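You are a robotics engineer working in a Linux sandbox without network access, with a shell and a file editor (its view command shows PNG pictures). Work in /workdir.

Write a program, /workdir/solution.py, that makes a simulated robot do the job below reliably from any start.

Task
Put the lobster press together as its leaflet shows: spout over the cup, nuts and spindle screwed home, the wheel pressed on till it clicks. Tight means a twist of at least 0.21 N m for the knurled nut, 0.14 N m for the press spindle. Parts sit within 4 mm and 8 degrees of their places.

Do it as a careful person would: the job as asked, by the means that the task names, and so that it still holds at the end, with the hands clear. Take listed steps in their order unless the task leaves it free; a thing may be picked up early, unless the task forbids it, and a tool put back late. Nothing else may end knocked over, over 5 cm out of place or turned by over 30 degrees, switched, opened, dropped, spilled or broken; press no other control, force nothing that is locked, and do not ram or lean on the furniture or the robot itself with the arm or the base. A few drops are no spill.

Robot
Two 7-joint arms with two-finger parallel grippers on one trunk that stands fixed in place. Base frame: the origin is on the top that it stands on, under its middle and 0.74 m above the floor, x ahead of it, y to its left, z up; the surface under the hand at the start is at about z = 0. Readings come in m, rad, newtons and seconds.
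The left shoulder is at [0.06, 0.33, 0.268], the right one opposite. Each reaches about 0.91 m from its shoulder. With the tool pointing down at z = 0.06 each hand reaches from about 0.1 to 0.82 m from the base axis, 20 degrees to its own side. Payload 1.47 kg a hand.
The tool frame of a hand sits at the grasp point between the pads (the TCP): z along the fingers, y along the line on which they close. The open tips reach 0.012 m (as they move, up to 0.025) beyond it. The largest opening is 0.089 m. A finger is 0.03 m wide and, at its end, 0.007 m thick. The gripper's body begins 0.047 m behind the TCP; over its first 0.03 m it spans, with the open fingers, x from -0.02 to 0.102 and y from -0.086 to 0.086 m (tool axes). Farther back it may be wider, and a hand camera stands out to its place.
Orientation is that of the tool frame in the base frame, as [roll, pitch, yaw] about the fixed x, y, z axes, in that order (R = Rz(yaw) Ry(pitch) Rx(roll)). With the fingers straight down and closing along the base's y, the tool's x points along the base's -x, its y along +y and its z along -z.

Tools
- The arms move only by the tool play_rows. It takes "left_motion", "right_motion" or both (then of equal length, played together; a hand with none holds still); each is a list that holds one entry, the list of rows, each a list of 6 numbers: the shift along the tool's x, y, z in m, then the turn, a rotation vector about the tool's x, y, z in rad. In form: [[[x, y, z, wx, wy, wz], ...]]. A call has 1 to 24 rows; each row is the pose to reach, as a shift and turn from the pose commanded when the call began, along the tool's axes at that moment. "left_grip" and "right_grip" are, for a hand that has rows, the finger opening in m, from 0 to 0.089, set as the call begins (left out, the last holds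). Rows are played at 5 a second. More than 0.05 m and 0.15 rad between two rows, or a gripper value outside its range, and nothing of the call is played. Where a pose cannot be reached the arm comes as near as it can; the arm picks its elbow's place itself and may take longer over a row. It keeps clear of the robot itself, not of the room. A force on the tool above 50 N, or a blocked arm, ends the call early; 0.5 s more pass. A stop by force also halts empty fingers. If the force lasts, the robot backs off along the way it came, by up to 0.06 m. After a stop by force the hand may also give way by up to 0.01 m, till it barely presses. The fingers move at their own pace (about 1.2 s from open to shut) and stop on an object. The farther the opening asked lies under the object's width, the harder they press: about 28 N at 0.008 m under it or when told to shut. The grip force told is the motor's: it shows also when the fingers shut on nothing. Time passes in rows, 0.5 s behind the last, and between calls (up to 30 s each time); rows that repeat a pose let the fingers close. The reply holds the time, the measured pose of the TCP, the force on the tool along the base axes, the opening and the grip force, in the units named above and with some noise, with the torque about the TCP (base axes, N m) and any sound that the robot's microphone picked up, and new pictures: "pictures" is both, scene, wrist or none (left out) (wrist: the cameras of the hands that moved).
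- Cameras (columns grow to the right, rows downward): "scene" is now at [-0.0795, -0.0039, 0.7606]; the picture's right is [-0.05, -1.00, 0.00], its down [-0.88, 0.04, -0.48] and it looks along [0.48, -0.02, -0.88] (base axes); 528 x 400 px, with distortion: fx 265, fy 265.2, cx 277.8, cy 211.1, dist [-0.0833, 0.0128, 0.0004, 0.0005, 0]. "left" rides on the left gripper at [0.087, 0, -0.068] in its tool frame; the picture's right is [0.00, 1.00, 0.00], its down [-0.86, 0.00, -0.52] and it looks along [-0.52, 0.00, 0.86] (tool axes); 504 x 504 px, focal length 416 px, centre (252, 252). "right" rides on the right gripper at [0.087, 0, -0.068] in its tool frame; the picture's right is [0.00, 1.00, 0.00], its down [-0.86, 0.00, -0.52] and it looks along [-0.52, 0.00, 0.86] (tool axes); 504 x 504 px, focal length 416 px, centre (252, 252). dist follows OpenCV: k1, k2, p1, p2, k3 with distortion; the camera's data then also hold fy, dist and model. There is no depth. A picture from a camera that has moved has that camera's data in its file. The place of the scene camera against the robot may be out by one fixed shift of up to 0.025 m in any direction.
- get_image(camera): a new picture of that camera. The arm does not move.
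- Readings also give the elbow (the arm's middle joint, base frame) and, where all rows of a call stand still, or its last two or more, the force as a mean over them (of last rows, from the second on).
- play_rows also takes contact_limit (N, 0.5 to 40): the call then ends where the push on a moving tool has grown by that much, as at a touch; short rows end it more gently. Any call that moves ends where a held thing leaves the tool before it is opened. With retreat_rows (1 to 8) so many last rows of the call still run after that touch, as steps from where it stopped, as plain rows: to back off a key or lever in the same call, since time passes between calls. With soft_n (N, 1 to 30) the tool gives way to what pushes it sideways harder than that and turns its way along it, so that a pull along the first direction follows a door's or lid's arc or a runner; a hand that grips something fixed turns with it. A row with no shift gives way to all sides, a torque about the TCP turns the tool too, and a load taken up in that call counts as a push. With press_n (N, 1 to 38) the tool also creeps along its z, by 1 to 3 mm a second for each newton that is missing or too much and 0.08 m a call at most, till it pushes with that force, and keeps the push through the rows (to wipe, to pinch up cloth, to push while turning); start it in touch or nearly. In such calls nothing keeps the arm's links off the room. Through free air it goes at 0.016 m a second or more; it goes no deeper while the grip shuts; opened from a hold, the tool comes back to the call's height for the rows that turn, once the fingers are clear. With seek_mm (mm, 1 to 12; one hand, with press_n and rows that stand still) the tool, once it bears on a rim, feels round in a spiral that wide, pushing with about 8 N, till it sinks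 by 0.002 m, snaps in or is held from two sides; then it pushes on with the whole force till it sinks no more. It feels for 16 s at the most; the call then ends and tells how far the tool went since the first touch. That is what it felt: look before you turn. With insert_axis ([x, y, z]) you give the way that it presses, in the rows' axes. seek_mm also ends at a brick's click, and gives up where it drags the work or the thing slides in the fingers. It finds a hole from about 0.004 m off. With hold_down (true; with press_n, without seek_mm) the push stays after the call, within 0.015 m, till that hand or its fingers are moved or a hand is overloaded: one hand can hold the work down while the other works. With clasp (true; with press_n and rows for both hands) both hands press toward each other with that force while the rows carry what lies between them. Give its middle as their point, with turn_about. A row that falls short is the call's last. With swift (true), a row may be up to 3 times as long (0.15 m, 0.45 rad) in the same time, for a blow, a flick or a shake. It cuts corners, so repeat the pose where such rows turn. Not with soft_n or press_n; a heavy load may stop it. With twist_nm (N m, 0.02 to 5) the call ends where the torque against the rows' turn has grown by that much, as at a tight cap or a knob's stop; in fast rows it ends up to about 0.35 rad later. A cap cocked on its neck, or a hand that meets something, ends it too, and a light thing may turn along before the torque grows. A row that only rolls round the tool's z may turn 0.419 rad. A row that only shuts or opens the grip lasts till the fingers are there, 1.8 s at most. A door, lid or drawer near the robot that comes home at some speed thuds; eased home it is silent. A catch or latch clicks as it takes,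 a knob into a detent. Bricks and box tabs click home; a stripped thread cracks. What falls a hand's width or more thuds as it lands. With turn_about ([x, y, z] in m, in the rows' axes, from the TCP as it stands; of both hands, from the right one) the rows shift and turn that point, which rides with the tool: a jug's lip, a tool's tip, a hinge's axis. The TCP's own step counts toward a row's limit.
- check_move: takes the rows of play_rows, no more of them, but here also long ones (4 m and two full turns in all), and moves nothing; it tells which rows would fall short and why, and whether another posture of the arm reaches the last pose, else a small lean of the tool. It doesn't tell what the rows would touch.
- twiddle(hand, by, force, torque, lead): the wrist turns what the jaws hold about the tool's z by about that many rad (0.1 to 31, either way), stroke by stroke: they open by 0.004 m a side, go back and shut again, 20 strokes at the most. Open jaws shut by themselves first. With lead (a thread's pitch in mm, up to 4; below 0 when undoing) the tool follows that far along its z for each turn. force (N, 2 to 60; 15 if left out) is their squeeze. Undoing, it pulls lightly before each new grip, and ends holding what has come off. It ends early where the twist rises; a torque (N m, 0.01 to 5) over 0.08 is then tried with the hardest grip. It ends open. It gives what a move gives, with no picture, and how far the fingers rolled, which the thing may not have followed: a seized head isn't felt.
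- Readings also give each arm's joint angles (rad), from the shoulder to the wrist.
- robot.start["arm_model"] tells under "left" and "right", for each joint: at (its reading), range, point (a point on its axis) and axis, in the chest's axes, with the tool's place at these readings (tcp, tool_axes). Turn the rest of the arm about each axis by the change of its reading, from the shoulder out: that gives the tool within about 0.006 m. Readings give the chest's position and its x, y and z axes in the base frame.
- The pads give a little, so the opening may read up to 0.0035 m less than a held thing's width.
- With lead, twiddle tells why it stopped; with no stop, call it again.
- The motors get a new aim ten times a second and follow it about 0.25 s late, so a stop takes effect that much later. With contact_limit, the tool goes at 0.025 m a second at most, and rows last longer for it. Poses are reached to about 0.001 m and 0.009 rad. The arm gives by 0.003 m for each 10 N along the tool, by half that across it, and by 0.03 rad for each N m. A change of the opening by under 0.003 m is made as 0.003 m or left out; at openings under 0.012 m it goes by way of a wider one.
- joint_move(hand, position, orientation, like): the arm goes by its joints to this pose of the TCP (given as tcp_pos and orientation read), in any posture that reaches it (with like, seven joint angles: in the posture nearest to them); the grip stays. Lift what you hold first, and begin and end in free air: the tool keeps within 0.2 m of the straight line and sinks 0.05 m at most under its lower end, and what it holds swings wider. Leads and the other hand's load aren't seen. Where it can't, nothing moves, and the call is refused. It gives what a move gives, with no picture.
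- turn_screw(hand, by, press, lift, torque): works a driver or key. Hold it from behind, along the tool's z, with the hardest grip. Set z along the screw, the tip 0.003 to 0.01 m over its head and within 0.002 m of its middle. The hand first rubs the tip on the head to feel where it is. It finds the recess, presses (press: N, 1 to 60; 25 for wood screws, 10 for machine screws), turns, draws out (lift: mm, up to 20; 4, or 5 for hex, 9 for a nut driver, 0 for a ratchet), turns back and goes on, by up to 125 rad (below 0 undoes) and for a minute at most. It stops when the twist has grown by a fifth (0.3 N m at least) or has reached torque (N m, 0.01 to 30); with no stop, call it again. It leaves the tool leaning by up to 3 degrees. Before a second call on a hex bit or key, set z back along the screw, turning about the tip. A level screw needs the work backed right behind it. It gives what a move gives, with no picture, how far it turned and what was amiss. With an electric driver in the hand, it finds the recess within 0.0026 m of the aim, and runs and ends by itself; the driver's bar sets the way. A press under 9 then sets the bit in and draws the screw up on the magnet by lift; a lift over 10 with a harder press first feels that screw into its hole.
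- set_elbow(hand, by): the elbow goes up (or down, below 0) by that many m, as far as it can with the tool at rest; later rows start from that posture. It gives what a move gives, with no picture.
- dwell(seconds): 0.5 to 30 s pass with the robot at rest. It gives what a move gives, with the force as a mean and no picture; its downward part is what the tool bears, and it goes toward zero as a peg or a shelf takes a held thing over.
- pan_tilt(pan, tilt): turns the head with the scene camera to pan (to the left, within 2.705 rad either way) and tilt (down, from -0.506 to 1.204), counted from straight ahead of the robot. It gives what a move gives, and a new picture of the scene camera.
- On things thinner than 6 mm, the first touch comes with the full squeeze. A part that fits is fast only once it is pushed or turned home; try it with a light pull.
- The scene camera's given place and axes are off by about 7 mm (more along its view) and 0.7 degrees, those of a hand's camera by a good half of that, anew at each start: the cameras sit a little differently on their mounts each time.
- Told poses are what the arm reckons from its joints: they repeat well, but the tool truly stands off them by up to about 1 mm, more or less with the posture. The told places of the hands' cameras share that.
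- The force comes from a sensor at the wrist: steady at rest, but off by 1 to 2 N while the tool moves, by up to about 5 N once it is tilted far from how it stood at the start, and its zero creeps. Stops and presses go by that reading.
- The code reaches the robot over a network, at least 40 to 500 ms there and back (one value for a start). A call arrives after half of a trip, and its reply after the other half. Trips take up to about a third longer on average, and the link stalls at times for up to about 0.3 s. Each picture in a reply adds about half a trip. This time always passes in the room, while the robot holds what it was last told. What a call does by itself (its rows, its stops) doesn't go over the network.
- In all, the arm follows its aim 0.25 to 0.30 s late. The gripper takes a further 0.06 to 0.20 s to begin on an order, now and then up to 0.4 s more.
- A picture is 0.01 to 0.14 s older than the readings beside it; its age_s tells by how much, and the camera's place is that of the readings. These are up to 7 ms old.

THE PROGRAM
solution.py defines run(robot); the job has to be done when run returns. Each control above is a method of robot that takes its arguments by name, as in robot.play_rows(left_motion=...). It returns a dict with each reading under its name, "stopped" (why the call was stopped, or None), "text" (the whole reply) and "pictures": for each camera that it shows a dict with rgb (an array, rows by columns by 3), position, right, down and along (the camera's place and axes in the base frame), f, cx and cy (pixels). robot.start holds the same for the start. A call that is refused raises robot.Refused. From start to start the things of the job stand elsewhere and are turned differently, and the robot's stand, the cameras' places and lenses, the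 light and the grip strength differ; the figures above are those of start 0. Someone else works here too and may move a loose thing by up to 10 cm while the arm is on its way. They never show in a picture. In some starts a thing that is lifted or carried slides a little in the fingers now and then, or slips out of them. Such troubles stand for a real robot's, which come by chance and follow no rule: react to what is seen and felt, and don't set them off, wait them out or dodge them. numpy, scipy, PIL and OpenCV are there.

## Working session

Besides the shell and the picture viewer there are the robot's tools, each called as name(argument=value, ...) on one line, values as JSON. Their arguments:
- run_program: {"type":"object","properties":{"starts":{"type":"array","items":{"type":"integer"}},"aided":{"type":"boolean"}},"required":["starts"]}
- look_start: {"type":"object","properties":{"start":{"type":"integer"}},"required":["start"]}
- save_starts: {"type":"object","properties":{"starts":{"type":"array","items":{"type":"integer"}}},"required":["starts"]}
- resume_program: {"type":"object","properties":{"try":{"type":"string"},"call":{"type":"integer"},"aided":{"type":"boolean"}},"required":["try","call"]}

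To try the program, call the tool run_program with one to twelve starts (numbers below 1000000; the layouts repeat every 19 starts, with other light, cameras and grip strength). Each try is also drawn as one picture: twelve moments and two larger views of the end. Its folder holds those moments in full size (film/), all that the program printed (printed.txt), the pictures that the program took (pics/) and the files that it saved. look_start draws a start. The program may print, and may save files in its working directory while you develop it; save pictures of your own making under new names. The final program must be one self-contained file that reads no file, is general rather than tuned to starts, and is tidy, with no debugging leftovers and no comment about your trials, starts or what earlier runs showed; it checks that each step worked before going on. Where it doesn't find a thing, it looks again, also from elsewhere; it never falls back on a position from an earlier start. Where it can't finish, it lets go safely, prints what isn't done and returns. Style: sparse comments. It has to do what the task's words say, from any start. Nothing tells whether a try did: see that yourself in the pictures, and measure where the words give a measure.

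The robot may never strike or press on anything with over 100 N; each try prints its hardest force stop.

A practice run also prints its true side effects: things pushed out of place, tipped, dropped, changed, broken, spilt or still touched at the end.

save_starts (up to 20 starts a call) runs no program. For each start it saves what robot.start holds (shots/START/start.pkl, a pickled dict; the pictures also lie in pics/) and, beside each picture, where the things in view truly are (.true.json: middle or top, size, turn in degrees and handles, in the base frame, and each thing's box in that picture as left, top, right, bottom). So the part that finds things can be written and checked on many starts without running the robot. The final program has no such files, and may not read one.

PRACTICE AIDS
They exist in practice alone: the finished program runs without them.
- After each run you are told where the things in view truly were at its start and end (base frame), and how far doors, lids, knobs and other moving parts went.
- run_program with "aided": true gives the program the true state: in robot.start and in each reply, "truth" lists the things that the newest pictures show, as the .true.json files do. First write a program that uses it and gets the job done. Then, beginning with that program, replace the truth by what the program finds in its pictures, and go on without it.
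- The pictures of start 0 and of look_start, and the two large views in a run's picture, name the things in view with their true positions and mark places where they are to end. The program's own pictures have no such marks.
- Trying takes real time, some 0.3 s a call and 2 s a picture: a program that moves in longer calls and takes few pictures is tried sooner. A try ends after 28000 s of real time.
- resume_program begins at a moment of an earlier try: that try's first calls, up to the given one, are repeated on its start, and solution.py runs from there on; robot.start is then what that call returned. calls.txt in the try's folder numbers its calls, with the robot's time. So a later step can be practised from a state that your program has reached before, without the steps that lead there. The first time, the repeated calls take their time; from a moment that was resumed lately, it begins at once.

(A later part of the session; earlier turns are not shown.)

```bash
cd /workdir; cat src/h_grasp.py; cat src/g_eyes.py
```

```text
# ---------------------------------------------------------------- choosing a grasp

# Cost, point between the pads, width there and how far the tips reach past that point (mm).
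HOLDS = {
    CUP: [(0, (0, 0, 20), 42, 10), (0.6, (0, 0, 26), 42, 5)],
    POT: [(0, (0, y, 50), 6, 14) for y in (-43.3, 43.3)],
    BASKET: [(0, (0, 0, 74), 82, 7)] + [(0.8, (0, y, 74), 6, 7) for y in (-38.3, 38.3)],
    RAM: [(0, (0, 0, 89), 27.8, 11)],
    FOOT: [(0, (0, 0, 10), 31.8, 6), (0.7, (0, 0, 14), 31.8, 3.5)],
    COLUMN: [(0, (0, 0, 88), 22.4, 10), (1.0, (0, 0, 66), 21, 3.5)],
    BRIDGE: [(abs(x) / 30, (x, 0, 10), 30, 6.5) for x in (0, -22, 22, -45, 45)],
    NUT: [(0, (0, 0, 10), 29, 6.5), (0.7, (0, 0, 13), 29, 3)],
    SPINDLE: [(0, (0, 0, 35.5), 27.6, 4.5)],
    WHEEL: [(0, (0, 0, 17), 23.8, 3.5)],
}
BOTTOM_HOLDS = {CUP: (0, (0, 0, 10), 41, 9), BASKET: (0, (0, 0, 9), 82, 7), RAM: (0, (0, 0, 3.5), 72.6, 5),
                NUT: (0, (0, 0, 9), 29, 6.5), SPINDLE: (0, (0, 0, 35.5), 27.6, 4.5), WHEEL: (0, (0, 0, 2), 23.8, 2.8)}
# Let go at one of these tips (degrees), a part falls right side up.
TOPPLING = {WHEEL: (58, 70)}
SCREW_HOLDS = {NUT: ((0, 0, 10), 29, 4.5), SPINDLE: ((0, 0, 36.5), 27.6, 4.5)}
HOVER, DRAW = 0.029, 0.08
# Costs: above the first a plan is awkward, above the second out of the question.
DEAR, DEAREST = 6.0, 9.0
LEANS = (0, 0.35, -0.35, 0.6, -0.6, 0.8, -0.8, 1.0, -1.0, 1.55, -1.55)


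class Grasp:
    """A tool pose in the part's frame; spinning it about the part's axis by any of `spins` is as good."""

    def __init__(self, cost, tool, width, spins, doubt=0.003):
        self.cost, self.tool, self.width, self.spins, self.doubt = cost, tool, width, spins, doubt

    def on(self, pose, spin):
        return pose @ Pose(R=yaw_rot(spin)) @ self.tool


def spins_of(shape):
    return np.arange(0, math.tau - 0.01, shape.period or math.tau / 36)


@cache
def grasps(shape):
    """The ways to hold a part. Those from the bottom serve to lay it on its side if it is upside down."""
    turns = {POT: np.arange(18) * math.tau / 18, WHEEL: np.arange(4) * math.tau / 24}.get(shape, [0.0])
    holds, found = list(itertools.product(HOLDS[shape], LEANS, [0.0], turns)), []
    if shape in BOTTOM_HOLDS:
        holds += itertools.product([BOTTOM_HOLDS[shape]], LEANS[5:], [math.pi], turns)
    for (cost, point, width, past), lean, flip, turn in holds:
        R = tool_down(0, lean + flip)
        upright = ((0, 0.0), (8, 1.2), (-8, 1.2)) if shape.period == 0 and width > 10 else ((0, 0.0),)
        for aside, price in ((9, 0.8), (0, 1.3), (-9, 2.2)) if lean else upright:
            spot = vec(aside * MM * np.sign(lean or 1), 0, tip_depth(width * MM) - past * MM)
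            tool = Pose(R=yaw_rot(turn)) @ Pose(vec(*point) * MM - R @ spot, R)
            found.append(Grasp(cost + price + 1.2 * abs(lean), tool, width * MM, spins_of(shape)))
    return sorted(found, key=lambda g: g.cost)


def pinches(part):
    """Grips across a part just as it lies, good enough to carry it to an open spot."""
    skin, found = part.pose(part.shape.skin), []
    for yaw in np.arange(24) * math.tau / 24:
        across = tool_down(yaw)[:, 1]
        extent = skin @ across
        a, b = (skin[np.abs(extent - end) < 0.001].mean(0) for end in (extent.min(), extent.max()))
        width, skew = np.ptp(extent), angle(b - a, across)
        if width < 0.078 and skew < 0.5 and norm(np.cross((a + b) / 2 - part.middle, UP)) < 0.012:
            centre = (a + b) / 2 + ((extent.min() + extent.max() - (a + b) @ across) / 2) * across
            for lean, aside in itertools.product(LEANS[:7], (0, 0.007)):
                R, past = tool_down(yaw, lean), 0.003 + abs(a[2] - b[2]) / 2
                tool = Pose(centre - R @ vec(aside * np.sign(lean), 0, tip_depth(width) - past), R)
                found.append(Grasp(3 * skew + 1.2 * abs(lean) + 50 * aside, part.pose.inv() @ tool, width, [0.0], 0.006))
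    return sorted(found, key=lambda g: g.cost)


class Plan:
    def __init__(self, cost, hand, part, goal, grasp, take, leave):
        self.cost, self.hand, self.part, self.goal, self.grasp = cost, hand, part, goal, grasp
        (self.spin, self.opening), (self.end_spin, self.release) = take, leave

    @property
    def tool(self):
        return self.grasp.on(self.part.pose, self.spin)


class Planner:
    def __init__(self, world, hands):
        self.world, self.hands, self.failed = world, hands, []

    def forget(self):
        self.failed.clear()
        for hand in self.hands:
            hand.dead_ends.clear()

    def stances(self, shape, pose, grasp, but=None):
        """(cost, tool pose, spin, opening) for each way in which the gripper fits round the part there."""
        spins = [s for s in grasp.spins if grasp.on(pose, s).axis[2] < -0.35]
        if not spins:
            return []
        tools, itself, found = [grasp.on(pose, s) for s in spins], Thing(shape, pose), {}
        for play, price in ((0.007, 0.0), (0.0032, 0.5)):
            opening = min(grasp.width + 2 * play + (0.004 if grasp.width < 0.01 else 0), WIDE)
            balls = gripper_balls(opening)
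            sink = tip_depth(grasp.width) - tip_depth(opening)
            stages = [balls.at(*(backed(t, d) for t in tools)) for d in (-sink, 0.015, 0.03, 0.06, 0.1)]
            own = np.min([(itself.distance(s.centres) - balls.radii).min(1) for s in stages[:4]], 0)
            fitting = np.flatnonzero((own > 0.0008) & (stages[0].lowest() > 0.0012))
            if not len(fitting):
                continue
            rooms = np.min([self.world.clearance(Balls(s.centres[fitting], s.radii), but=but) for s in stages], 0)
            for i, room in zip(fitting, rooms):
                cost = price + 0.9 * max(0, 1 - room / 0.003) + 0.5 * max(0, 1 - room / 0.015)
                if room > 0.0008 and (i not in found or cost < found[i][0]):
                    found[i] = cost, tools[i], spins[i], opening
        return list(found.values())

    def finger_room(self, tool, opening, but=None):
        balls = gripper_balls(opening).at(tool, backed(tool, 0.015), backed(tool, 0.03))
        return min(self.world.clearance(balls, but).min(), balls.lowest().min())

    def easiest(self, hand, stances, before, other, limit=math.inf, lead=None):
        """The cheapest stance that the arm can come to: along the fingers or, given a lead, from straight above."""
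        def extra(tool):
            repeats = sum(h is hand and t.gap_to(tool)[0] < 0.025 and t.gap_to(tool)[1] < 0.6 for h, t in self.failed)
            return 0.06 * before.gap_to(tool)[1] + 2 * repeats

        best = limit, None
        for cost, tool, spin, opening in sorted(((c + extra(t), t, *rest) for c, t, *rest in stances), key=lambda s: s[0]):
            if cost >= best[0] - 0.15:
                break
            if 0.13 < norm((tool.p - 0.25 * tool.axis - hand.arm.foot)[:2]) < 0.8:
                way = [backed(tool, 0.11), backed(tool, 0.03), tool]
                strain = hand.strain(way if lead is None else [tool.raised(lead + HOVER), *way_out(tool)], other, best[0] - cost)
                if cost + strain < best[0]:
                    best = cost + strain, (spin, opening)
        return best

    def options(self, shape, pose, but=None, tightness=math.inf, choices=None):
        """The grasps, each with a hand, by which a part can be held in this pose."""
        bodies = {hand: hand.other.parked_body() for hand in self.hands}
        for grasp in grasps(shape) if choices is None else choices:
            stances = [s for s in self.stances(shape, pose, grasp, but) if s[0] < tightness]
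            stances = stances[::2 if len(stances) > 8 else 1]
            yield from ((grasp, hand) for hand in bodies if self.easiest(hand, stances, hand.pose, bodies[hand], 3.5)[1])

    def plan(self, part, goal, lead, limit=DEAREST, among=None, but=None):
        """The best way to take the part and leave it at the goal, or None."""
        best, but = None, but or part
        bodies = {hand: hand.other.parked_body() for hand in self.hands}
        for grasp in grasps(part.shape) if among is None else dict.fromkeys(g for g, _ in among):
            hands = [hand for hand in self.hands if grasp.cost < limit and (among is None or (grasp, hand) in among)]
            leaves = hands and self.stances(part.shape, goal, grasp, but)
            takes = leaves and self.stances(part.shape, part.pose, grasp, but)
            for hand in hands if takes else ():
                reach = norm((part.pose.p - hand.arm.foot)[:2])
                cost = grasp.cost + 0.15 * hand.parked + 2.5 * max(0.0, reach - 0.45)
                taking, take = self.easiest(hand, takes, hand.pose, bodies[hand], limit - cost - min(t[0] for t in leaves))
                if take is not None:
                    tool = grasp.on(part.pose, take[0])
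                    leaving, leave = self.easiest(hand, leaves, tool, bodies[hand], limit - cost - taking, lead)
                    if leave is not None:
                        limit = cost + taking + leaving
                        best = Plan(limit, hand, part, goal, grasp, take, leave)
        return best

    def free_spots(self, hand, shape, but=None):
        """Level places with room round them, those that both hands reach easily first."""
        spots = np.stack(np.meshgrid(np.arange(0.15, 0.6, 0.02), np.arange(-0.7, 0.7, 0.02), [0.03]), -1).reshape(-1, 3)
        others = [t for t in self.world.things(but) if t.shape is not BOARD]
        room = np.min([self.world.walls(spots) - 0.08, self.world.base.distance(spots) - 0.02,
                       *(t.distance(spots - 0.02 * UP) for t in others)], 0)
        reaches = [norm((spots - h.arm.foot)[:, :2]) for h in (hand, hand.other)]
        cost = np.abs(reaches[0] - 0.38) + 0.3 * np.maximum(reaches[1] - 0.55, 0) - 4 * np.minimum(room - shape.size, 0.07)
        floors = np.array([self.world.floor(spots + (shape.size + 0.012) * heading(a)) for a in np.arange(8) * math.pi / 4])
        spots[:, 2] = np.nan_to_num(floors[0])
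        if self.world.board is not None:
            pegs = np.min([s.distance(self.world.board.pose.local(spots + 0.01 * UP)) for s in BOARD.solids[1:]], 0)
            cost += 4 * np.maximum(0.03 + shape.size - pegs, 0)
            room = np.minimum(room, pegs)
        cost[~(room > shape.size + 0.012) | (np.ptp(floors, axis=0) != 0)] = math.inf
        found = []
        for i in np.argsort(cost)[:np.isfinite(cost).sum()]:
            if all(norm(spots[i] - p) > 0.09 for p in found):
                found.append(spots[i])
        return found[:4]

    def rests(self, hand, shape, but=None):
        """Poses on free spots in which a part stays or from which it topples, the most upright first."""
        spots, toppling = self.free_spots(hand, shape, but), TOPPLING.get(shape, ())
        for tip in (0, *toppling, *shape.tips)[shape is SPINDLE:]:
            count = 8 if tip in toppling else 4 if tip or shape in (POT, BRIDGE) else 1
            poses = [shape.resting(tip, math.tau * i / count) for i in range(count)]
            ahead = 0.027 * (tip in toppling) * vec(1, 1, 0)
            yield [pose.shifted(spot + ahead * pose.axis) for spot in spots for pose in poses]

    def can_draw_back(self, plan):
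        end = plan.grasp.on(plan.goal, plan.end_spin)
        back = end.shifted(-DRAW * end.axis)
        way = [end.raised(HOVER), end, end.toward(back, 0.5), back, backed(back, 0.075)]
        roomy = self.world.clearance(gripper_balls(plan.release).at(*way), plan.part).min() > 0.008
        return roomy and plan.hand.strain(way, plan.hand.other.parked_body(), 3.5) < 3.5

    def staging(self, part, goal=None, lead=0.0, limit=DEAREST):
        """A way to put the part down elsewhere: from where it can go on to the goal, more upright, or freer to be stood up."""
        shape, makeshift = part.shape, None
        here = list(self.options(shape, part.pose, part))
        there = goal and here and list(self.options(shape, goal, part))
        hands = list(dict.fromkeys(hand for _, hand in here))
        for rests in zip(*(self.rests(hand, shape, part) for hand in hands)):
            plans = filter(None, (self.plan(part, rest, 0.0, limit, here) for rest in itertools.chain(*zip(*rests))))
            plans = (p for p in plans if not askew(Thing(shape, p.goal)) or self.can_draw_back(p))
            for plan in sorted(itertools.islice(plans, 5), key=lambda p: p.cost):
                staged = Thing(shape, plan.goal)
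                if goal is None or staged.tilt < part.tilt - 0.4 or self.plan(staged, goal, lead, limit, there, part):
                    return plan
                if makeshift is None and any(g.tool.axis[2] < -0.5 for g, _ in self.options(shape, plan.goal, part)):
                    makeshift = plan
        return makeshift if limit == DEAREST else None

    def imagining(self, loose, placed):
        """A planner for the bench as it would be with these parts."""
        world, hands = copy.copy(self.world), [copy.copy(hand) for hand in self.hands]
        world.loose, world.placed = loose, placed
        for hand in hands:
            hand.world = world
        return Planner(world, hands)

    def unblocking(self, part):
        """A way to take off a loose neighbour that keeps the fingers from the part."""
        others = sorted((t for t in self.world.loose if t is not part), key=lambda t: t.distance(part.dots).min())
        near = [t for t in others[:4] if t.distance(part.dots).min() < 0.1]
        for some in [[t] for t in near] + [near]:
            cleared = self.imagining([t for t in others if t not in some], self.world.placed)
            plan = any(cleared.options(part.shape, part.pose)) and next(filter(None, map(self.staging, some)), None)
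            if plan:
                return plan
        return None

    def freeing(self, part):
        """A way to carry a part, just as it lies, out of a tight place."""
        here = list(itertools.islice(self.options(part.shape, part.pose, part, choices=pinches(part)), 8))
        lying = part.pose.shifted(-part.middle * [1, 1, 0] - UP * part.pose(part.shape.skin)[:, 2].min())
        spots = [spot for hand in dict.fromkeys(h for _, h in here) for spot in self.free_spots(hand, part.shape, part)]
        for spot, yaw in itertools.product(spots, (0, 1.5, -1.5, 3)):
            goal = Pose(spot, yaw_rot(yaw)) @ lying
            plan = any(self.options(part.shape, goal, part)) and self.plan(part, goal, 0.0, DEAREST, here)
            if plan:
                return plan
        return None

    def strokes(self, part):
        """(direction, height, length, outcome) of pushes that tip a part off its side, then of some that slide it."""
        body = Thing(POT_BODY if part.shape is POT else part.shape, part.pose)
        dots = body.pose(body.shape.skin)
        low, top, axis = dots[:, 2].min(), dots[:, 2].max(), unit(part.pose.axis * [1, 1, 0])
        for way in {POT: [-axis], BRIDGE: [-axis, axis]}.get(part.shape, []) if abs(part.pose.axis[2]) < 0.4 else ():
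< truncated lines 258-324 >
...loose = vec(0.004, 0.004, 0.004, 0.006, 0.006, 0.006, 0.02, 0.02, 0.0005, 0.001, 0.001, 0.03)
    x = np.zeros(12)
    near = [copy.copy(v) for v in views]
    for view in near:
        view.free = view.frame

    def posed(x):
        d = x * loose
        camera = nudged(mount, vec(0, 0, 0), d[:6])
        for view, twin in zip(views, near):
            view.pose, twin.pose = view.tool @ camera, camera
        return camera, [nudged(base, base.p, d[6:])] * len(views) + [Pose()] * len(near)

    for spread in (6, 4.5, 3, 2, 1.5, 1.2, 1, 0.8, 0.7):
        pose = posed(x)[1][0]
        traces = [Trace(v, BASE, pose, math.ceil(2.2 * spread + 1), v.cover) for v in views]
        traces += [Trace(v, FINGERS, Pose(), 3) for v in near]
        slopes = [[t.shift(p) / 0.01 for t, p in zip(traces, posed(x + 0.01 * e)[1])] for e in np.eye(12)]
        x = settle(traces, [np.stack(s, 1) for s in zip(*slopes)], x, [spread] * 3)
    camera, poses = posed(x)
    scores = np.array([t.weight @ t.support(p) / (t.weight.sum() + 2) for t, p in zip(traces, poses)])
    return camera, poses[0], np.minimum(scores[:len(views)], scores[len(views):].max())


def vantage(target, distance, yaw, lean=0.0):
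    """The tool pose that puts the target in the open part of the hand camera's picture."""
    R = tool_down(yaw, lean)
    return Pose(target - R @ (CAMERA + distance * vec(-0.39, 0, 0.92)), R)


class Chart:
    """How much each spot of the bench still needs looking at."""

    def __init__(self, world, hands, near, spread):
        spots = np.stack(np.meshgrid(np.arange(-0.05, 0.9, 0.025), np.arange(-1, 1, 0.025), [0.012]), -1).reshape(-1, 3)
        spots[:, 2] += world.floor(spots)
        spots = spots[~np.isnan(spots[:, 2])]
        room = np.min([MAST.distance(spots), *(norm((spots - hand.arm.foot)[:, :2]) - 0.06 for hand in hands)], 0)
        behind = (np.abs(world.leaflet.pose.local(spots) - [0.2, 0, 0]) < [0.2, 0.21, 1]).all(1)
        self.world, self.hands, self.spots = world, hands, spots[(room > 0.015) & ~behind]
        self.need = 1 / (1 + (norm((self.spots - near)[:, :2]) / spread) ** 3)

    def framed(self, view, points):
        inside = np.abs(view.project(points) - view.centre).max(1) < view.centre.min() - 25
        return inside & view.shows(points) & (norm(points - view.pose.p) < 0.56)

    def visible(self, view, points):
        seen = self.framed(view, points)
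        for cover in [view.robot, *self.world.things()]:
            seen[seen] = ~cover.hides(points[seen], view.pose.p)
        return seen

    def mark(self, view):
        self.need[self.framed(view, self.spots)] *= 0.7
        self.need[self.visible(view, self.spots)] *= 0.1

    def outlooks(self, suspect):
        """Hands and tool poses, first those that show the suspect from a new side and the most of what is needed."""
        points, need, targets = self.spots, self.need, []
        if suspect is None:
            for spot in points[np.argsort(-need)[:500]]:
                if all(norm(spot - t) > 0.09 for t in targets):
                    targets.append(spot)
        else:
            targets = [suspect.middle + 0.05 * heading(a) for a in np.arange(4) * math.pi / 2] + [suspect.middle]
            points, need = np.vstack([points, suspect.dots[::8]]), np.r_[need, np.full(len(suspect.dots[::8]), 15.0)]
        options = []
        for hand, target, yaw in itertools.product(self.hands, targets, np.arange(12) * math.pi / 6):
            pose = vantage(target, 0.4 if suspect is None else 0.36, yaw)
            if 0.22 < norm((pose.p - hand.arm.foot)[:2]) < 0.62 and self.world.walls(pose.p) > 0.1:
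                lens = copy.copy(hand.lens)
                lens.pose = pose @ hand.mount
                if suspect is None or all(parallax([lens, v], suspect.middle) > 0.4 for v in suspect.backers):
                    shift, turn = hand.pose.gap_to(pose)
                    ease = 1 / (1 + 0.3 * shift + 0.08 * turn + 0.4 * hand.parked)
                    options.append((need[self.framed(lens, points)].sum() * ease, ease, lens, hand, pose))
        options.sort(key=lambda o: -o[0])
        trunks = self.hands[0].trunk() + self.hands[1].trunk()
        for first in range(0, min(len(options), 150), 30):
            for option in options[first:first + 30]:
                option[2].robot = trunks
            rated = sorted(options[first:first + 30], key=lambda o: -need[self.visible(o[2], points)].sum() * o[1])
            yield from (option[3:] for option in rated)


class Eyes:
    def __init__(self, link, world, hands):
        self.link, self.world, self.hands = link, world, hands

    def overview(self, picture):
        view = View(picture, told_pose(picture))
        view.robot = self.hands[0].body() + self.hands[1].body()
        return view

    def find_press(self):
        """Finds the base and the leaflet with the head camera."""
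        for pan, tilt in ((None, None), (0, 1.05), (-0.4, 1.0), (0.4, 1.0), (0, 0.8)):
            reply = self.link.call("pan_tilt", pan=pan, tilt=tilt) if tilt else self.link.call("get_image", camera="scene")
            view = self.overview(reply["pictures"]["scene"])
            rests = [Pose(R=yaw_rot(a)) for a in np.arange(-0.36, 0.37, 0.06)]
            hunch = sweep(view, BASE, rests, vec(0.4, 0, 0), 0.45, view.free)[0]
            if hunch.score > 0.38:
                base = fit([view], BASE, hunch.pose, vec(0.01, 0.01, 0.015, 0.005, 0.005, 0.05), 3, [view.robot])
                rests = [Pose(UP * base.pose.p[2], yaw_rot(base.pose.yaw + a)) for a in np.arange(-0.3, 0.31, 0.03)]
                hunches = sweep(view, LEAFLET, rests, base.pose((0.15, 0, 0)), 0.2, view.free, count=4)
                leaflet = max((fit([view], LEAFLET, h.pose, vec(0.01, 0.01, 0.002, 0.002, 0.002, 0.03), 3, [view.robot])
                               for h in hunches), key=lambda t: t.score)
                if leaflet.score > 0.4:
                    for thing in (base, leaflet):
                        thing.pose = Pose(thing.pose.p * [1, 1, 0], yaw_rot(thing.pose.yaw))
                    self.world.base, self.world.leaflet, self.world.doubt = base, leaflet, 0.03
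                    return
        raise Setback("the press is not in sight")

    def visit(self, hand, poses):
        """Takes a picture from the first of the poses that the hand can get to."""
        outline, other = hand.outline(WIDE), hand.other.parked_body()
        roomy = (p for p in poses if self.world.clearance(outline.at(p))[0] > 0.03 and hand.strain([p], other, 1.6) < 1.6)
        for pose in itertools.islice(roomy, 3):
            hand.other.park()
            with suppress(Setback):
                hand.travel(pose, grip=WIDE)
                return hand.look()
        return None

    def calibrate(self, hand):
        """Measures the hand's camera and the base in three views, replacing any view that disagrees."""
        world, views, scores = self.world, [], [0.0]
        target, rough = world.base.pose((-0.025, 0, 0.03)), world.base.pose
        rests = [Pose(R=yaw_rot(rough.yaw + a)) for a in (-0.04, -0.02, 0, 0.02, 0.04)]
        for _ in range(6):
            if len(views) == 3:
                views.pop(np.argmin(scores))
            free = [a for a in np.arange(0, math.tau, 0.26) if all(abs(wrap(a - v.tool.yaw)) > 1.4 for v in views)]
            free.sort(key=lambda a: abs(wrap(a - hand.pose.yaw)))
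            views += filter(None, [self.visit(hand, [vantage(target, d, a + math.pi) for a in free for d in (0.4, 0.46)])])
            if len(views) < 2:
                continue
            mount = mount_by_fingers(views, hand.mount)
            for view in views:
                view.mount_on(view.tool, mount, view.gap)
                view.cover = [view.robot, world.leaflet]
            found = [sweep(v, BASE, rests, rough.p, 0.07, v.free, slack=4)[0].pose.p for v in views]
            mount, site, scores = calibrate(views, Pose(np.median(found, 0), rough.R), mount)
            log("  calibrate", hand.name, scores, site.p)
            if len(views) == 3 and min(scores) > 0.72:
                break
        if np.median(scores) < 0.55:
            raise Setback("the press doesn't look as expected")
        hand.mount, hand.site, hand.lens = mount, site, views[0]
        level = Pose(site.p * [1, 1, 0], yaw_rot(site.yaw))
        world.leaflet.pose = level @ rough.inv() @ world.leaflet.pose
        world.base.pose, world.doubt = level, 0.0
        return views

    def search(self, near, spread, upset, views=(), limit=16):
        """Looks over the bench, from `near` outward, until nothing is missing."""
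        spotter, chart, checked = Spotter(self.world), Chart(self.world, self.hands, near, spread), []
        spotter.views, known = list(views), list(self.world.loose)
        for view in views:
            chart.mark(view)
            spotter.study(view, upset)
        for _ in range(limit):
            if not any(map(spotter.wanted, (BOARD, *KIT))):
                break
            suspect = max((s for s in spotter.suspects if sum(norm(s.middle - p) < 0.03 for p in checked) < 2),
                          key=lambda s: s.score, default=None)
            if suspect is not None:
                checked.append(suspect.middle)
            views = (self.visit(hand, [pose]) for hand, pose in chart.outlooks(suspect))
            view = next((v for v in views if v is not None), None)
            if view is not None:
                chart.mark(view)
                spotter.views.append(view)
                spotter.study(view, upset)
        for part in self.world.loose:
            if part not in known and part.shape in (CUP, BASKET) and abs(part.pose.axis[2]) < 0.5:
                self.look_into(part)

    def look_into(self, part):
        """Settles which end of a lying vessel is its mouth."""
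        bearing = math.atan2(part.pose.axis[1], part.pose.axis[0])
        poses = [vantage(part.middle, 0.33, bearing + end + a, lean)
                 for lean, a in ((0.5, 0), (0.5, 0.5), (0.5, -0.5), (0.3, 0), (0.3, 0.4), (0.3, -0.4)) for end in (math.pi, 0)]
        for hand in sorted(self.hands, key=lambda h: norm(part.middle - h.arm.foot)):
            view = self.visit(hand, poses)
            if view is not None:
                same, twin = (Spotter(self.world).refine([view, *part.backers], t, 4, part) for t in (part, flipped(part)))
                votes = mouth_votes([view], same, self.world.things(part))
                log("   look_into", votes, same.evidence, twin.evidence, view.n)
                part.pose = (same if (votes or same.evidence - twin.evidence) > 0 else twin).pose
                return

    def confirm(self, part, view):
        """Measures a loose part anew from close by; False if it is no longer there."""
        spotter, shape, views = Spotter(self.world), part.shape, [*part.close_views[-3:], view]
        starts = [part]
        if len(views) == 1:
            rest = part.pose.shifted(-part.middle * [1, 1, 0])
            starts += sweep(view, shape, [rest], part.middle, 0.025, view.free, slack=3, count=1)
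        found = max((spotter.refine(views, t, 6 if len(views) == 1 else 3, part) for t in starts), key=lambda t: t.evidence)
        if shape is POT:
            found = spotter.refine(views, with_spout(views, found.pose), 3, part)
        log("   confirm", (found.middle - part.middle) * 1000, found.score, found.scores, found.tilt, found.seen, view.n)
        if min(found.score, found.scores[-1] + 0.05) < 0.48 or not coloured_right(view, found):
            return False
        part.pose, part.close_views = found.pose, views
        return True

    def check_hold(self, hand):
        """Measures how the held part sits between the pads: it may have sunk, or also turned."""
        view, shape, tool = hand.look(), hand.held.shape, hand.pose
        expected, pinch, plumb = tool @ hand.held.pose, tool((0, 0, 0.017)), swing(tool.axis, -UP) @ tool.R
        sunk = max((fit([view], shape, expected.raised(-dz), FIRMLY_HELD, 3, frame=plumb, about=pinch)
                    for dz in (0, 0.003, 0.006)), key=lambda t: t.evidence)
        shifts = np.stack(np.meshgrid(np.arange(-14, 15), [0], np.arange(-14, 23)), -1).reshape(-1, 3) * MM @ tool.R.T
        hunches = []
        for tip in np.arange(-10, 11) * 0.03 if sunk.score < 0.58 else ():
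            pose = expected.turned(rot(tip * tool.R[:, 1]), pinch)
            score = scan(view, view.votes(3) * view.free, pose, [x[::2] for x in shape.edges(pose.local(view.pose.p))], shifts)
            hunches.append(Thing(shape, pose.shifted(shifts[score.argmax()]), score.max()))
        starts = [sunk, *sorted(hunches, key=lambda t: -t.score)[:4]]
        slid = max((fit([view], shape, t.pose, LOOSELY_HELD, 5, frame=tool.R, about=pinch) for t in starts),
                   key=lambda t: t.evidence)
        for f in (sunk, slid):
            d = tool.inv() @ f.pose
            log("   inhand", (d(shape.middle) - hand.held.middle) * 1000, rotvec(d.R @ hand.held.pose.R.T) * 1000, f.score, f.evidence, view.n)
        found = slid if slid.score > max(sunk.score + 0.07, 0.55) and slid.evidence > sunk.evidence else sunk
        hand.held.pose = tool.inv() @ found.pose

    def face(self, hand):
        """Pictures of the press from the front left and right, where the spout stands out."""
        target, turns = hand.site((-0.05, 0, 0.05)), vec(0.9, 0.6, 1.2, 0.3, 1.5)
        sides = [[vantage(target, d, hand.site.yaw + side * a) for a in turns for d in (0.3, 0.38)] for side in (-1, 1)]
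        sides.sort(key=lambda poses: hand.pose.gap_to(poses[0])[1])
        return list(filter(None, (self.visit(hand, poses) for poses in sides)))

    def inspect(self, hand, shape, place):
        """The part that should sit at the place, as it shows from near the hand or else from two more sides."""
        goal, views = hand.site @ place, shape is POT and self.face(hand) or [hand.look()]
        covers = [t for t in self.world.things() if t.pose.gap_to(goal)[0] > 0.02 or t.shape is not shape]
        for turn in (0, 2.1, -2.1):
            if turn:
                yaws = views[0].tool.yaw + math.pi + turn + vec(0, 0.5, -0.5, 1, -1)
                views += filter(None, [self.visit(hand, [vantage(goal(shape.middle), d, a) for a in yaws for d in (0.25, 0.36)])])
            seated = fit(views, shape, goal, SEATED, 4, covers)
            if shape is POT:
                seated = fit(views, shape, with_spout(views, seated.pose, covers).pose, SEATED, 3, covers)
            log("   inspect", (seated.pose.p - goal.p) * 1000, seated.pose.gap_to(goal)[1], seated.score, seated.seen, views[-1].n)
            if seated.score > 0.55:
                return seated
        starts = [goal.raised(dz) for dz in (0, 0.005, 0.01)]
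        return max((fit(views, shape, pose, PROPPED, 8, covers) for pose in starts), key=lambda t: t.evidence)
```

```bash
cd /workdir; sed -n 252,290p src/h_grasp.py; grep -n -A14 "DROPPED nut true (\[0.309" runs/035_start0/log.txt | cut -c1-250; cat tmp/showv.py
```

```text
    def strokes(self, part):
        """(direction, height, length, outcome) of pushes that tip a part off its side, then of some that slide it."""
        body = Thing(POT_BODY if part.shape is POT else part.shape, part.pose)
        dots = body.pose(body.shape.skin)
        low, top, axis = dots[:, 2].min(), dots[:, 2].max(), unit(part.pose.axis * [1, 1, 0])
        for way in {POT: [-axis], BRIDGE: [-axis, axis]}.get(part.shape, []) if abs(part.pose.axis[2]) < 0.4 else ():
            edge = way * (dots @ way).max() + low * UP
            yield way, top - 0.16 * (top - low), 0.8 * (top - low), part.pose.turned(rot(np.cross(UP, way) * math.pi / 2), edge)
        ways = [heading(math.atan2(axis[1], axis[0]) + a) for a in np.arange(16) * math.pi / 8]
        others = [self.hands[0].trunk() + self.hands[1].trunk(), *(t for t in self.world.things(part) if t.shape is not BOARD)]
        ways.sort(key=lambda way: -min(t.distance(part.dots + 0.06 * way).min() for t in others))
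        for length, way in itertools.product((0.06, 0.035, 0.11), ways):
            yield way, low + min(0.012, 0.35 * (top - low)), length, part.pose.shifted(length * way)

    def shoving(self, part):
        """A hand and the two ends of its stroke, for a part that can't be grasped as it lies."""
        world, fist = self.world, gripper_balls(0.0)
        for way, height, length, outcome in self.strokes(part):
            swept = np.vstack([part.pose.toward(outcome, s)(part.shape.dots) for s in (0.3, 0.65, 1.0)]) + 0.004 * UP
            if np.isnan(world.floor(swept)).any() or min(t.distance(swept).min() for t in world.things(part)) < -0.0015:
                continue
            if not any(self.options(part.shape, outcome, part)):
                continue
            centre = part.pose(vec(0, 0, part.shape.middle[2])) * [1, 1, 0] + height * UP
            for (lean, roll), turn in itertools.product(((0, 0), (0.4, 0), (-0.4, 0), (0, 0.5), (0, -0.5)), (0.5, -0.5, 0, 1)):
                R = tool_down(math.atan2(way[1], way[0]) + turn * math.pi, lean) @ rot([roll, 0, 0])
                end = Pose(centre + 0.015 * abs(lean) * UP - R[:, 2] * tip_depth(0), R)
                starts = (end.shifted(-back * way) for back in np.arange(0.01, 0.15, 0.004))
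                clear = (s for s in starts if (part.distance(fist.at(s, s.raised(0.03)).centres) - fist.radii).min() > 0.003)
                start = next(clear, None)
                if start is None:
                    continue
                end = start.shifted((length + 0.005) * way)
                path = fist.at(start.raised(0.08), start.raised(0.04), *glide(start, end), end.raised(0.05))
                if world.clearance(path, part).min() > 0.002:
                    for hand in sorted(self.hands, key=lambda h: norm(centre - h.arm.foot)):
                        if hand.strain([start.raised(0.08), start, end, end.raised(0.06)], hand.other.parked_body(), 3.5) < 3.5:
                            return hand, start, end
        return None
109:DROPPED nut true ([0.309, -0.093, 0.012], 135) found ('nut', [0.3095, -0.0932, 0.0125], 135, 0.686) from base 0.023 # 274
110-== nut left cost 3.954 tilt 2.356 direct False doubt 0.003 to 1.571 [0.51, -0.2277, 0.0144] # 274
111-   confirm [-0.6311, 0.8794, 0.2248] 0.277 [0.5735] 2.356 1.0 53
112-!! The nut: is no longer where it was. # 278
113-  search views 54 55 cpu 3.588 t 566.1 [('nut', [309.2, -92.7, 13.0], 2.356, 0.692)] missing []
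114-== nut left cost 3.886 tilt 2.356 direct False doubt 0.003 to 1.571 [0.51, -0.2277, 0.0144] # 286
115-   confirm [-0.2793, 0.4569, -0.1711] 0.28 [0.5773] 2.356 1.0 56
116-!! The nut: is no longer where it was. # 290
117-  search views 57 58 cpu 3.627 t 596.0 [('nut', [309.6, -92.2, 13.0], 2.356, 0.678)] missing []
118-== nut left cost 3.886 tilt 2.356 direct False doubt 0.003 to 1.571 [0.51, -0.2277, 0.0144] # 298
119-   confirm [-0.6609, 0.1574, -0.1456] 0.291 [0.5776] 2.356 1.0 59
120-!! The nut: is no longer where it was. # 302
121-  swing 308 None [0.0797, 0.0044, -0.079, -0.0036, -0.0024, 0.003, -0.0036]
122-  search views 60 61 cpu 3.77 t 628.2 [('nut', [308.8, -92.6, 12.8], 2.356, 0.586)] missing []
123-== nut left cost 3.909 tilt 2.356 direct False doubt 0.003 to 1.571 [0.51, -0.2277, 0.0144] # 311
import pickle,sys,numpy as np,cv2
run=sys.argv[1]; ims=[]
for n in sys.argv[3:]:
    d=pickle.load(open(f'runs/{run}/v{int(n):03d}.pkl','rb'))
    im=d['rgb'][...,::-1].copy()
    for t in d.get('truth') or []:
        if sys.argv[2] in t['name']: print(n,{k:v for k,v in t.items()})
    cv2.putText(im,str(n),(5,20),0,0.6,(0,0,255),2); ims.append(im)
while len(ims)%3: ims.append(ims[0]*0)
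cv2.imwrite('tmp/show.png',np.vstack([np.hstack(ims[i:i+3]) for i in range(0,len(ims),3)]))
```

```bash
cd /workdir; cat src/f_spot.py
```

```text
# ---------------------------------------------------------------- telling parts in pictures

LYING_STILL = vec(0.004, 0.004, 0.0007, 0.002, 0.002, 0.05)
PROPPED = vec(0.004, 0.004, 0.004, 0.15, 0.15, 0.08)
SMALL_BRASS = (FOOT, NUT, SPINDLE)
# Flipped about this height (mm), a part looks much the same.
WAISTS = {NUT: 9.5, SPINDLE: 35.3, CUP: 15.4, POT: 32.8, BASKET: 41, WHEEL: 8.8}


def coloured_right(view, thing):
    seen = view.shows(thing.dots) & ~thing.hides(thing.dots, view.pose.p)
    stuffs = thing.shape.stuffs
    stuff = next(s for s in ("brass", "copper", "wood", "steel") if s in stuffs)
    u, v = view.project(thing.dots[seen & (stuffs == stuff)]).round().astype(int).T
    if len(u) < 3:
        return False
    yellow, red = view.yellow[v, u], view.red[v, u]
    brass, copper = np.mean(yellow - red > 0.2), np.mean((red > 0.33) & (red > 0.7 * yellow))
    return {"brass": brass > 0.25, "copper": copper > 0.3, "wood": np.mean(yellow > 0.15) > 0.5,
            "steel": brass < 0.4 and copper < 0.5}[stuff]


def parallax(views, point):
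    ways = [point - view.pose.p for view in views]
    return max((angle(a, b) for a in ways for b in ways), default=0.0)


def convincing(thing):
    return thing.score > (0.52 if thing.shape in (COLUMN, WHEEL, SPINDLE, POT) else 0.58)


def askew(thing):
    """Whether it stands at an angle at which only something else can keep it."""
    return min(abs(math.radians(tip) - thing.tilt) for tip in (0, *thing.shape.tips)) > 0.25


def with_spout(views, pose, covers=()):
    """The pot, turned about its axis to where the views show the spout; in doubt, turned little."""
    body, step = Thing(POT_BODY, pose), 0.07 * min(norm(view.pose.p - pose.p) for view in views)
    turns = np.arange(-math.pi, math.pi, step)
    turned = [pose @ Pose(R=yaw_rot(a)) for a in turns]
    traces = ([Trace(view, SPOUT, p, 2, [body, *covers]) for view in views] for p in turned)
    support = [sum(t.weight @ (t.support(p) - 0.3) for t in some) for some, p in zip(traces, turned)]
    return Thing(POT, turned[np.argmax(support + 3 * np.exp(-np.abs(turns) / 0.4))])


def flipped(thing):
    waist = WAISTS[thing.shape] * MM if thing.shape in WAISTS else thing.shape.middle[2]
    return Thing(thing.shape, thing.pose @ Pose(2 * waist * UP, np.diag([1.0, -1, -1])), thing.score)


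def mouth_votes(views, thing, covers):
    """For the basket, whose inside is the deeper red: above zero if its mouth shows at the expected end, else below."""
    votes, disc = 0.0, np.vstack([hoop(r, 0)[::6] for r in (12, 20, 28, 33)]) * MM
    ends = ((1, flipped(thing).pose), (-1, thing.pose)) if thing.shape is BASKET else ()
    for view, (sign, end) in itertools.product(views, ends):
        points = end(disc)
        seen = view.shows(points) & (angle(-end.axis, view.pose.p - end.p) < 1.15)
        for cover in covers:
            seen[seen] = ~cover.hides(points[seen], view.pose.p)
        if seen.mean() > 0.4:
            votes += sign * (np.median(sample(view.red, view.project(points[seen])[None])) - 0.65)
    return votes


class Spotter:
    """Finds the missing parts in the pictures that it is given. One seen from a single side is only a suspect."""

    def __init__(self, world):
        self.world, self.views, self.suspects = world, [], []

    def unexplained(self, view, without_arms):
        """The pixels that no known thing accounts for."""
        lens = copy.copy(view)
        lens.free = view.free.copy()
        for centre, radius in zip(view.robot.centres[0], view.robot.radii) if without_arms else ():
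            lens.blank(centre + hoop(radius, 0) @ swing(UP, unit(centre - view.pose.p)).T, 2)
        for thing in self.world.things():
            if thing.shape in (BASE, BOARD):
                points = thing.pose(thing.shape.edges(thing.pose.local(view.pose.p))[0])
                for u, v in view.project(points[view.shows(points)]).round().astype(int).tolist():
                    cv2.circle(lens.free, (u, v), 3, 0, -1)
            else:
                for skin in thing.shape.skins:
                    lens.blank(thing.pose(skin), 2)
        return lens.free

    def witnesses(self, thing):
        """The views that show the thing best."""
        rated = []
        for view in self.views:
            seen, distance = view.shows(thing.dots), norm(thing.middle - view.pose.p)
            if seen.mean() > 0.3 and distance < 0.7:
                for cover in [view.robot, *self.world.things()]:
                    seen[seen] = ~cover.hides(thing.dots[seen], view.pose.p)
                if seen.mean() > (0.3 if thing.shape is BOARD else 0.5):
                    rated.append((seen.mean() / distance, view))
        views = []
        for _, view in sorted(rated, key=lambda r: -r[0]):
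            if all(parallax([view, other], thing.middle) > 0.08 for other in views):
                views.append(view)
        return views[:4]

    def overlap(self, thing, but=None):
        """How deep the thing reaches into the bench or into anything known; below zero if it floats."""
        near = [t for t in self.world.things(but) if norm(t.middle - thing.middle) < t.shape.size + thing.shape.size]
        twins = [0.01 for t in near if t.shape in KIT and norm(t.middle - thing.middle) < 0.02]
        return max([-thing.dots[:, 2].min(), *(-t.distance(thing.dots).min() for t in near), *twins])

    def laid_flat(self, thing):
        """The resting pose that is nearest to the thing's."""
        shape, pose = thing.shape, thing.pose
        tip = min((0, *shape.tips), key=lambda t: abs(math.radians(t) - thing.tilt))
        aside = unit(pose.axis * [1, 1, 0] + 1e-9)
        R = swing(pose.axis, math.cos(math.radians(tip)) * UP + math.sin(math.radians(tip)) * aside) @ pose.R
        pose = Pose(thing.middle - R @ shape.middle, R)
        floor = 0.0 if shape is BOARD else np.nan_to_num(self.world.floor(thing.middle[None]))[0]
        return pose.raised(floor - pose(shape.skin)[:, 2].min())

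    def refine(self, views, thing, width, but=None):
        """The best pose near the given one: lying flat or, if that tells clearly more, propped on something."""
        covers, shape = self.world.things(but), thing.shape
        flat = fit(views, shape, self.laid_flat(thing), LYING_STILL, width, covers)
        level = np.ptp(np.nan_to_num(self.world.floor(flat.dots))) < 0.001
        alone = shape is COLUMN and flat.tilt < 0.1 or all(t.distance(flat.dots + 0.006 * UP).min() > 0.002 for t in covers)
        if shape is BOARD or level and alone and flat.score > 0.64:
            return flat
        starts = [flat.pose, thing.pose]
        if shape.size < 0.04:
            starts += [flat.pose.turned(rot(0.45 * heading(a)), flat.middle).raised(0.004) for a in np.arange(6) * 1.05]
        propped = [fit(views, shape, pose, PROPPED, width, covers) for pose in starts]
        propped = max(propped, key=lambda t: t.evidence - 5000 * max(0, abs(self.overlap(t, but) + 0.001) - 0.003))
        plausible = -0.0045 < self.overlap(propped, but) < 0.0025 and propped.score > flat.score + 0.05 and propped.evidence > flat.evidence
        return propped if plausible or self.overlap(flat, but) > 0.002 else flat

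    def hunches(self, view, shape, tips, centre, reach, free, count):
        """Poses that one view speaks for."""
        model = POT_BODY if shape is POT else shape
        slack = 3 if shape in (BRIDGE, BOARD) or len(tips) > 1 and shape not in SMALL_BRASS else 2
        pixel = norm(centre - view.pose.p) / view.f
        brass = cv2.blur(((view.yellow - view.red > 0.2) * free).astype(np.float32), (int(0.03 / pixel),) * 2)

        def floor(points):
            height = self.world.floor(points) * (shape is not BOARD)
            if shape in SMALL_BRASS:
                share = sample(brass, view.project(points + UP * (np.nan_to_num(height)[:, None] + 0.02))[None])[0]
                height[share < 0.1] = np.nan
            return height

        for hunch in sweep(view, model, model.rests(tips, 3 * slack * pixel), centre, reach, free, slack, count, floor):
            if hunch.score > 0.17 and coloured_right(view, hunch) and self.overlap(hunch) < 0.009:
                loose = PROPPED if shape in (WHEEL, BRIDGE) or askew(hunch) else LYING_STILL
                found = fit([view], model, hunch.pose, loose, 4, [view.robot, *self.world.things()])
                edge_on = shape in (POT, CUP, RAM) and abs(unit(view.pose.p - found.middle) @ found.pose.axis) < 0.12
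                if found.score > 0.45 and found.seen > 0.4 and not edge_on:
                    yield Thing(shape, found.pose, found.score)

    def identify(self, view, hunch, free):
        """The best of all the readings of what lies there, judged in every view that shows it."""
        def merit(thing):
            return thing.evidence + 0.25 * abs(thing.evidence) * (thing.tilt < 0.7 and thing.shape not in SMALL_BRASS)

        views, covers = self.witnesses(hunch) or [view], self.world.things()
        rivals, place = [hunch], view.at_height(view.project(hunch.middle), 0.02)
        if hunch.shape is POT:
            rivals = [with_spout(views, fit(views, POT_BODY, hunch.pose, PROPPED if askew(hunch) else LYING_STILL, 7, covers).pose)]
        for shape in SMALL_BRASS if hunch.shape in SMALL_BRASS else ():
            for tip in (0, *shape.tips):
                rivals += self.hunches(view, shape, [tip], place, 0.025, free, 1)
        found = sorted((fit(views, r.shape, self.laid_flat(r), LYING_STILL, 7, covers) for r in rivals), key=merit)
        best = max((self.refine(views, t, 6) for t in found[-3:] + rivals[:askew(hunch)]), key=merit)
        votes = mouth_votes(views, best, covers)
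        if votes < 0 or not votes and best.shape in WAISTS and (best.tilt > 0.7 or best.score < 0.64 or best.shape is WHEEL):
            twin = self.refine(views, with_spout(views, flipped(best).pose) if best.shape is POT else flipped(best), 6)
            best = twin if votes else max(best, twin, key=merit)
        best.backers = [v for v, score in zip(views, best.scores) if score > 0.5]
        return best

    def wanted(self, shape):
        return self.world.board is None if shape is BOARD else self.world.missing(shape) > 0

    def study(self, view, upset):
        """Looks for everything that is missing; `upset` tells for some shapes how far they may be tipped."""
        centre = view.at_height(view.centre - [0, 30], 0)
        for shape in filter(self.wanted, (BOARD, *KIT)):
            free, tried = self.unexplained(view, shape in upset and shape not in SMALL_BRASS), []
            tips = (0, *shape.tips) if shape in SMALL_BRASS else (0, *upset.get(shape, ()))
            earlier = [s for s in self.suspects if s.shape is shape and view in self.witnesses(s)]
            self.suspects = [s for s in self.suspects if s not in earlier]
            for hunch in itertools.chain(earlier, self.hunches(view, shape, tips, centre, 0.3, free, 8 if shape in upset else 4)):
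                if not self.wanted(shape) or self.overlap(hunch) > 0.009 or any(norm(hunch.middle - p) < 0.025 for p in tried):
                    continue
                found = self.identify(view, hunch, free)
                if not convincing(found) or self.overlap(found) > 0.005 or not self.wanted(found.shape):
                    continue
                tried.append(found.middle)
                self.suspects = [s for s in self.suspects if s.shape is not found.shape or norm(s.middle - found.middle) > 0.03]
                if parallax(found.backers, found.middle) < 0.22:
                    self.suspects.append(found)
                elif shape is BOARD:
                    self.world.board = found
                else:
                    self.world.loose.append(found)
        self.suspects = [s for s in self.suspects if self.wanted(s.shape) and self.overlap(s) < 0.005]
        view.vote_maps.clear()
```

```bash
cd /workdir; cat src/c_vision.py | sed -n 95,252p; python tmp/showv.py 035_start0 "knurled" 52 53 54
```

```text
        d = self.pose.local(points)
        return self.centre + self.f * d[..., :2] / np.maximum(d[..., 2:], 0.01)

    def ray(self, uv):
        uv = (np.asarray(uv, float) - self.centre) / self.f
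        return np.concatenate([uv, np.ones_like(uv[..., :1])], -1) @ self.pose.R.T

    def at_height(self, uv, z):
        way = self.ray(uv)
        return self.pose.p + way * ((z - self.pose.p[2]) / np.minimum(way[..., 2:], -0.05))

    def shows(self, points):
        u, v = np.moveaxis(self.project(points).round().astype(int), -1, 0)
        rows, columns = self.free.shape
        return self.free[np.clip(v, 0, rows - 1), np.clip(u, 0, columns - 1)] > 0


class Trace:
    """A shape's visible edges in one view, with the picture's edges that lie across each."""

    def __init__(self, view, shape, pose, width, others=()):
        points, along = shape.edges(pose.local(view.pose.p))
        self.view, self.total = view, len(points)
        seen = view.shows(pose(points))
        for other in others:
            seen[seen] = ~other.hides(pose(points[seen]), view.pose.p)
        self.points, along = points[seen], along[seen]
        self.uv = view.project(pose(self.points))
        tangent = view.project(pose(self.points + along * 1e-4)) - self.uv
        self.weight = np.minimum(norm(tangent) / 1e-4 * shape.step / 3, 1.0)
        tangent = unit(tangent)
        self.normal = tangent[:, ::-1] * [-1, 1]
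        s = np.arange(-width - 0.5, width + 0.6, 0.5)
        self.offset = self.strength = np.zeros((0, len(s) - 2))
        if not seen.any():
            return
        across = self.uv[:, None] + s[:, None] * self.normal[:, None]
        field = sum(sample(view.field, across + t * tangent[:, None]) for t in (-1.2, 0, 1.2)) / 3
        nx, ny = self.normal.T
        energy = np.maximum(field[..., 0] * (nx * nx - ny * ny)[:, None] + field[..., 1] * (2 * nx * ny)[:, None], 0)
        before, here, after = energy[:, :-2], energy[:, 1:-1], energy[:, 2:]
        peak = (here > before) & (here >= after)
        self.offset = s[1:-1] + 0.25 * peak * (before - after) / np.minimum(before - 2 * here + after, -1e-12)
        halo = 0.2 * (cv2.dilate(here, np.ones((1, 17))) - here)
        self.strength = peak * here / (here + halo + view.grain ** 2)

    def shift(self, pose):
        return np.einsum("ij,ij->i", self.view.project(pose(self.points)) - self.uv, self.normal)

    def pull(self, shift, spread):
        """How far each edge point should move, and how much that counts."""
        d = self.offset - shift[:, None]
        w = self.strength ** 2 * np.exp(-0.5 * (d / spread) ** 2)
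        total = w.sum(1) + 1e-9
        return (w * d).sum(1) / total, self.weight * total / (total + 0.25)

    def support(self, pose):
        d = self.offset - self.shift(pose)[:, None]
        return (self.strength * np.exp(-0.5 * (d / 0.9) ** 2)).max(1, initial=0)


def nudged(pose, about, x):
    """The pose moved by x[:3] and turned by x[3:] about a point."""
    return pose.turned(rot(x[3:]), about).shifted(x[:3])


def settle(traces, slopes, start, spreads):
    """Robust least squares for unknowns with a unit prior, given how each trace shifts with them."""
    x = start.copy()
    for spread in spreads:
        H, g = np.eye(len(x)), -x
        for trace, J in zip(traces, slopes):
            d, w = trace.pull(J @ (x - start), spread)
            w = w * 0.25 / spread ** 2
            H, g = H + (J.T * w) @ J, g + J.T @ (w * d)
        x = x + np.linalg.solve(H, g)
    return x


def dark_bore(view, pose, others):
    """Above zero if a bore shows darker than the bottom face round it, below zero if it should but doesn't."""
    points = pose(np.vstack([hoop(r, 0)[::10] for r in (3.2, 8.6)]) * MM)
    hidden = angle(-pose.axis, view.pose.p - pose.p) > 1.15 or not view.shows(points).all()
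    if hidden or any(other.hides(points, view.pose.p).any() for other in others):
        return 0.0
    bore, face = np.median(sample(view.light, view.project(points).reshape(2, -1, 2)), 1)
    return np.clip(math.log((face + 8) / (bore + 8)), 0, 0.9) - 0.35


def fit(views, shape, pose, loose, width=5.0, others=(), frame=np.eye(3), about=None):
    """Lays a shape on the edges in the views; `loose` is the expected error in the frame's six directions."""
    about = pose(shape.middle) if about is None else about
    basis = np.kron(np.eye(2), frame) * loose
    x = np.zeros(6)
    for spreads in ([0.6 * width, 0.45 * width, 0.3 * width], [0.35 * width, 1.5, 1.2], [1.0, 0.8, 0.8]):
        now = nudged(pose, about, basis @ x)
        traces = [Trace(v, shape, now, math.ceil(2.2 * spreads[0] + 1), others) for v in views]
        probes = [nudged(pose, about, basis @ (x + 0.01 * e)) for e in np.eye(6)]
        slopes = [np.stack([t.shift(p) for p in probes], 1) / 0.01 for t in traces]
        x = settle(traces, slopes, x, np.repeat(spreads, 2))
    thing = Thing(shape, nudged(pose, about, basis @ x))
    weights, supports = np.array([(t.weight.sum(), t.weight @ t.support(thing.pose)) for t in traces]).T
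    thing.score, thing.scores = supports.sum() / (weights.sum() + 2), supports / (weights + 2)
    thing.evidence = (supports - 0.45 * weights).sum()
    if shape in (NUT, WHEEL):
        thing.evidence += 0.25 * weights @ [dark_bore(view, thing.pose, others) for view in views]
    if shape.telltale:
        marks = np.concatenate([t.support(thing.pose)[shape.telltale(t.points)] for t in traces])
        if len(marks) > 5:
            thing.score = min(thing.score, 0.15 + marks.sum() / (len(marks) + 2))
    thing.seen = sum(len(t.points) for t in traces) / max(1, sum(t.total for t in traces))
    return thing


def scan(view, votes, pose, edges, shifts):
    """For each shift of the posed edges, how much the votes speak for them."""
    points, along = edges
    _, rows, columns = votes.shape
    tangent = view.project(pose(points + 1e-3 * along)) - view.project(pose(points))
    weight = np.minimum(norm(tangent) / (norm(tangent).max() * 0.7), 1).astype(np.float32)
    layer = np.round(np.arctan2(tangent[:, 0], -tangent[:, 1]) * 8 / math.pi).astype(np.int32) % 8
    x, y, z = (shifts @ view.pose.R).astype(np.float32).T[:, :, None] + view.pose.local(pose(points)).astype(np.float32).T[:, None]
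    scale = view.f / np.maximum(z, 0.01)
    u = np.clip(x * scale + float(view.centre[0] + 0.5), 0, columns - 1).astype(np.int32)
    v = np.clip(y * scale + float(view.centre[1] + 0.5), 0, rows - 1).astype(np.int32)
    return votes.ravel()[(layer * rows + v) * columns + u] @ weight / weight.sum()


def sweep(view, shape, rests, centre, reach, free, slack=2, count=3, floor=None):
    """Slides a shape over the bench in each resting pose; gives the poses with the most edges behind them."""
    votes = view.votes(slack) * free
    cell = 1.1 * slack * norm(view.pose.p - centre) / view.f
    side = min(40, math.ceil(2 * reach / cell))
    spread = (np.arange(side) - (side - 1) / 2) * cell
    square = np.stack(np.meshgrid(spread, spread, [0.0]), -1).reshape(-1, 3)
    tiles = math.ceil(2 * reach / (side * cell) - 0.01)
    found = []
    for i in np.ndindex(tiles, tiles):
        middle = centre * [1, 1, 0] + vec(*(np.array(i) - (tiles - 1) / 2), 0) * side * cell
        tile = square + UP * (floor(middle + square)[:, None] if floor else 0)
        tile = tile[~np.isnan(tile[:, 2])]
        if not view.shows(middle + tile + rests[0](shape.middle)).any():
            continue
        for rest in rests:
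            pose = rest.shifted(middle)
            score = scan(view, votes, pose, shape.sketch(pose.local(view.pose.p)), tile)
            for _ in range(2):
                best = score.argmax()
                found.append((float(score[best]), pose, tile[best]))
                score[norm(tile - tile[best]) < 0.015] = -1
    kept = []
    for score, pose, shift in sorted(found, key=lambda f: -f[0]):
        thing = Thing(shape, pose.shifted(shift), score)
        if all(norm(thing.middle - k.middle) > 0.015 for k in kept):
            kept.append(thing)
        if len(kept) == count:
            break
    return kept
52 {'name': 'knurled nut', 'centre': [0.309, -0.093, 0.012], 'size': [0.029, 0.029, 0.025], 'yaw': -71.0, 'tilt': 135, 'foot_top_z': [-0.01, 0.035]}
52 {'name': 'knurled nut', 'centre': [0.17, -0.001, 0.013], 'size': [0.029, 0.029, 0.025], 'yaw': -157.0, 'tilt': 0, 'foot_top_z': [0.0, 0.025]}
53 {'name': 'knurled nut', 'centre': [0.309, -0.093, 0.012], 'size': [0.029, 0.029, 0.025], 'yaw': -71.0, 'tilt': 135, 'foot_top_z': [-0.01, 0.035]}
53 {'name': 'knurled nut', 'centre': [0.17, -0.001, 0.013], 'size': [0.029, 0.029, 0.025], 'yaw': -157.0, 'tilt': 0, 'foot_top_z': [0.0, 0.025]}
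54 {'name': 'knurled nut', 'centre': [0.309, -0.093, 0.012], 'size': [0.029, 0.029, 0.025], 'yaw': -71.0, 'tilt': 135, 'foot_top_z': [-0.01, 0.035]}
54 {'name': 'knurled nut', 'centre': [0.17, -0.001, 0.013], 'size': [0.029, 0.029, 0.025], 'yaw': -157.0, 'tilt': 0, 'foot_top_z': [0.0, 0.025]}
```

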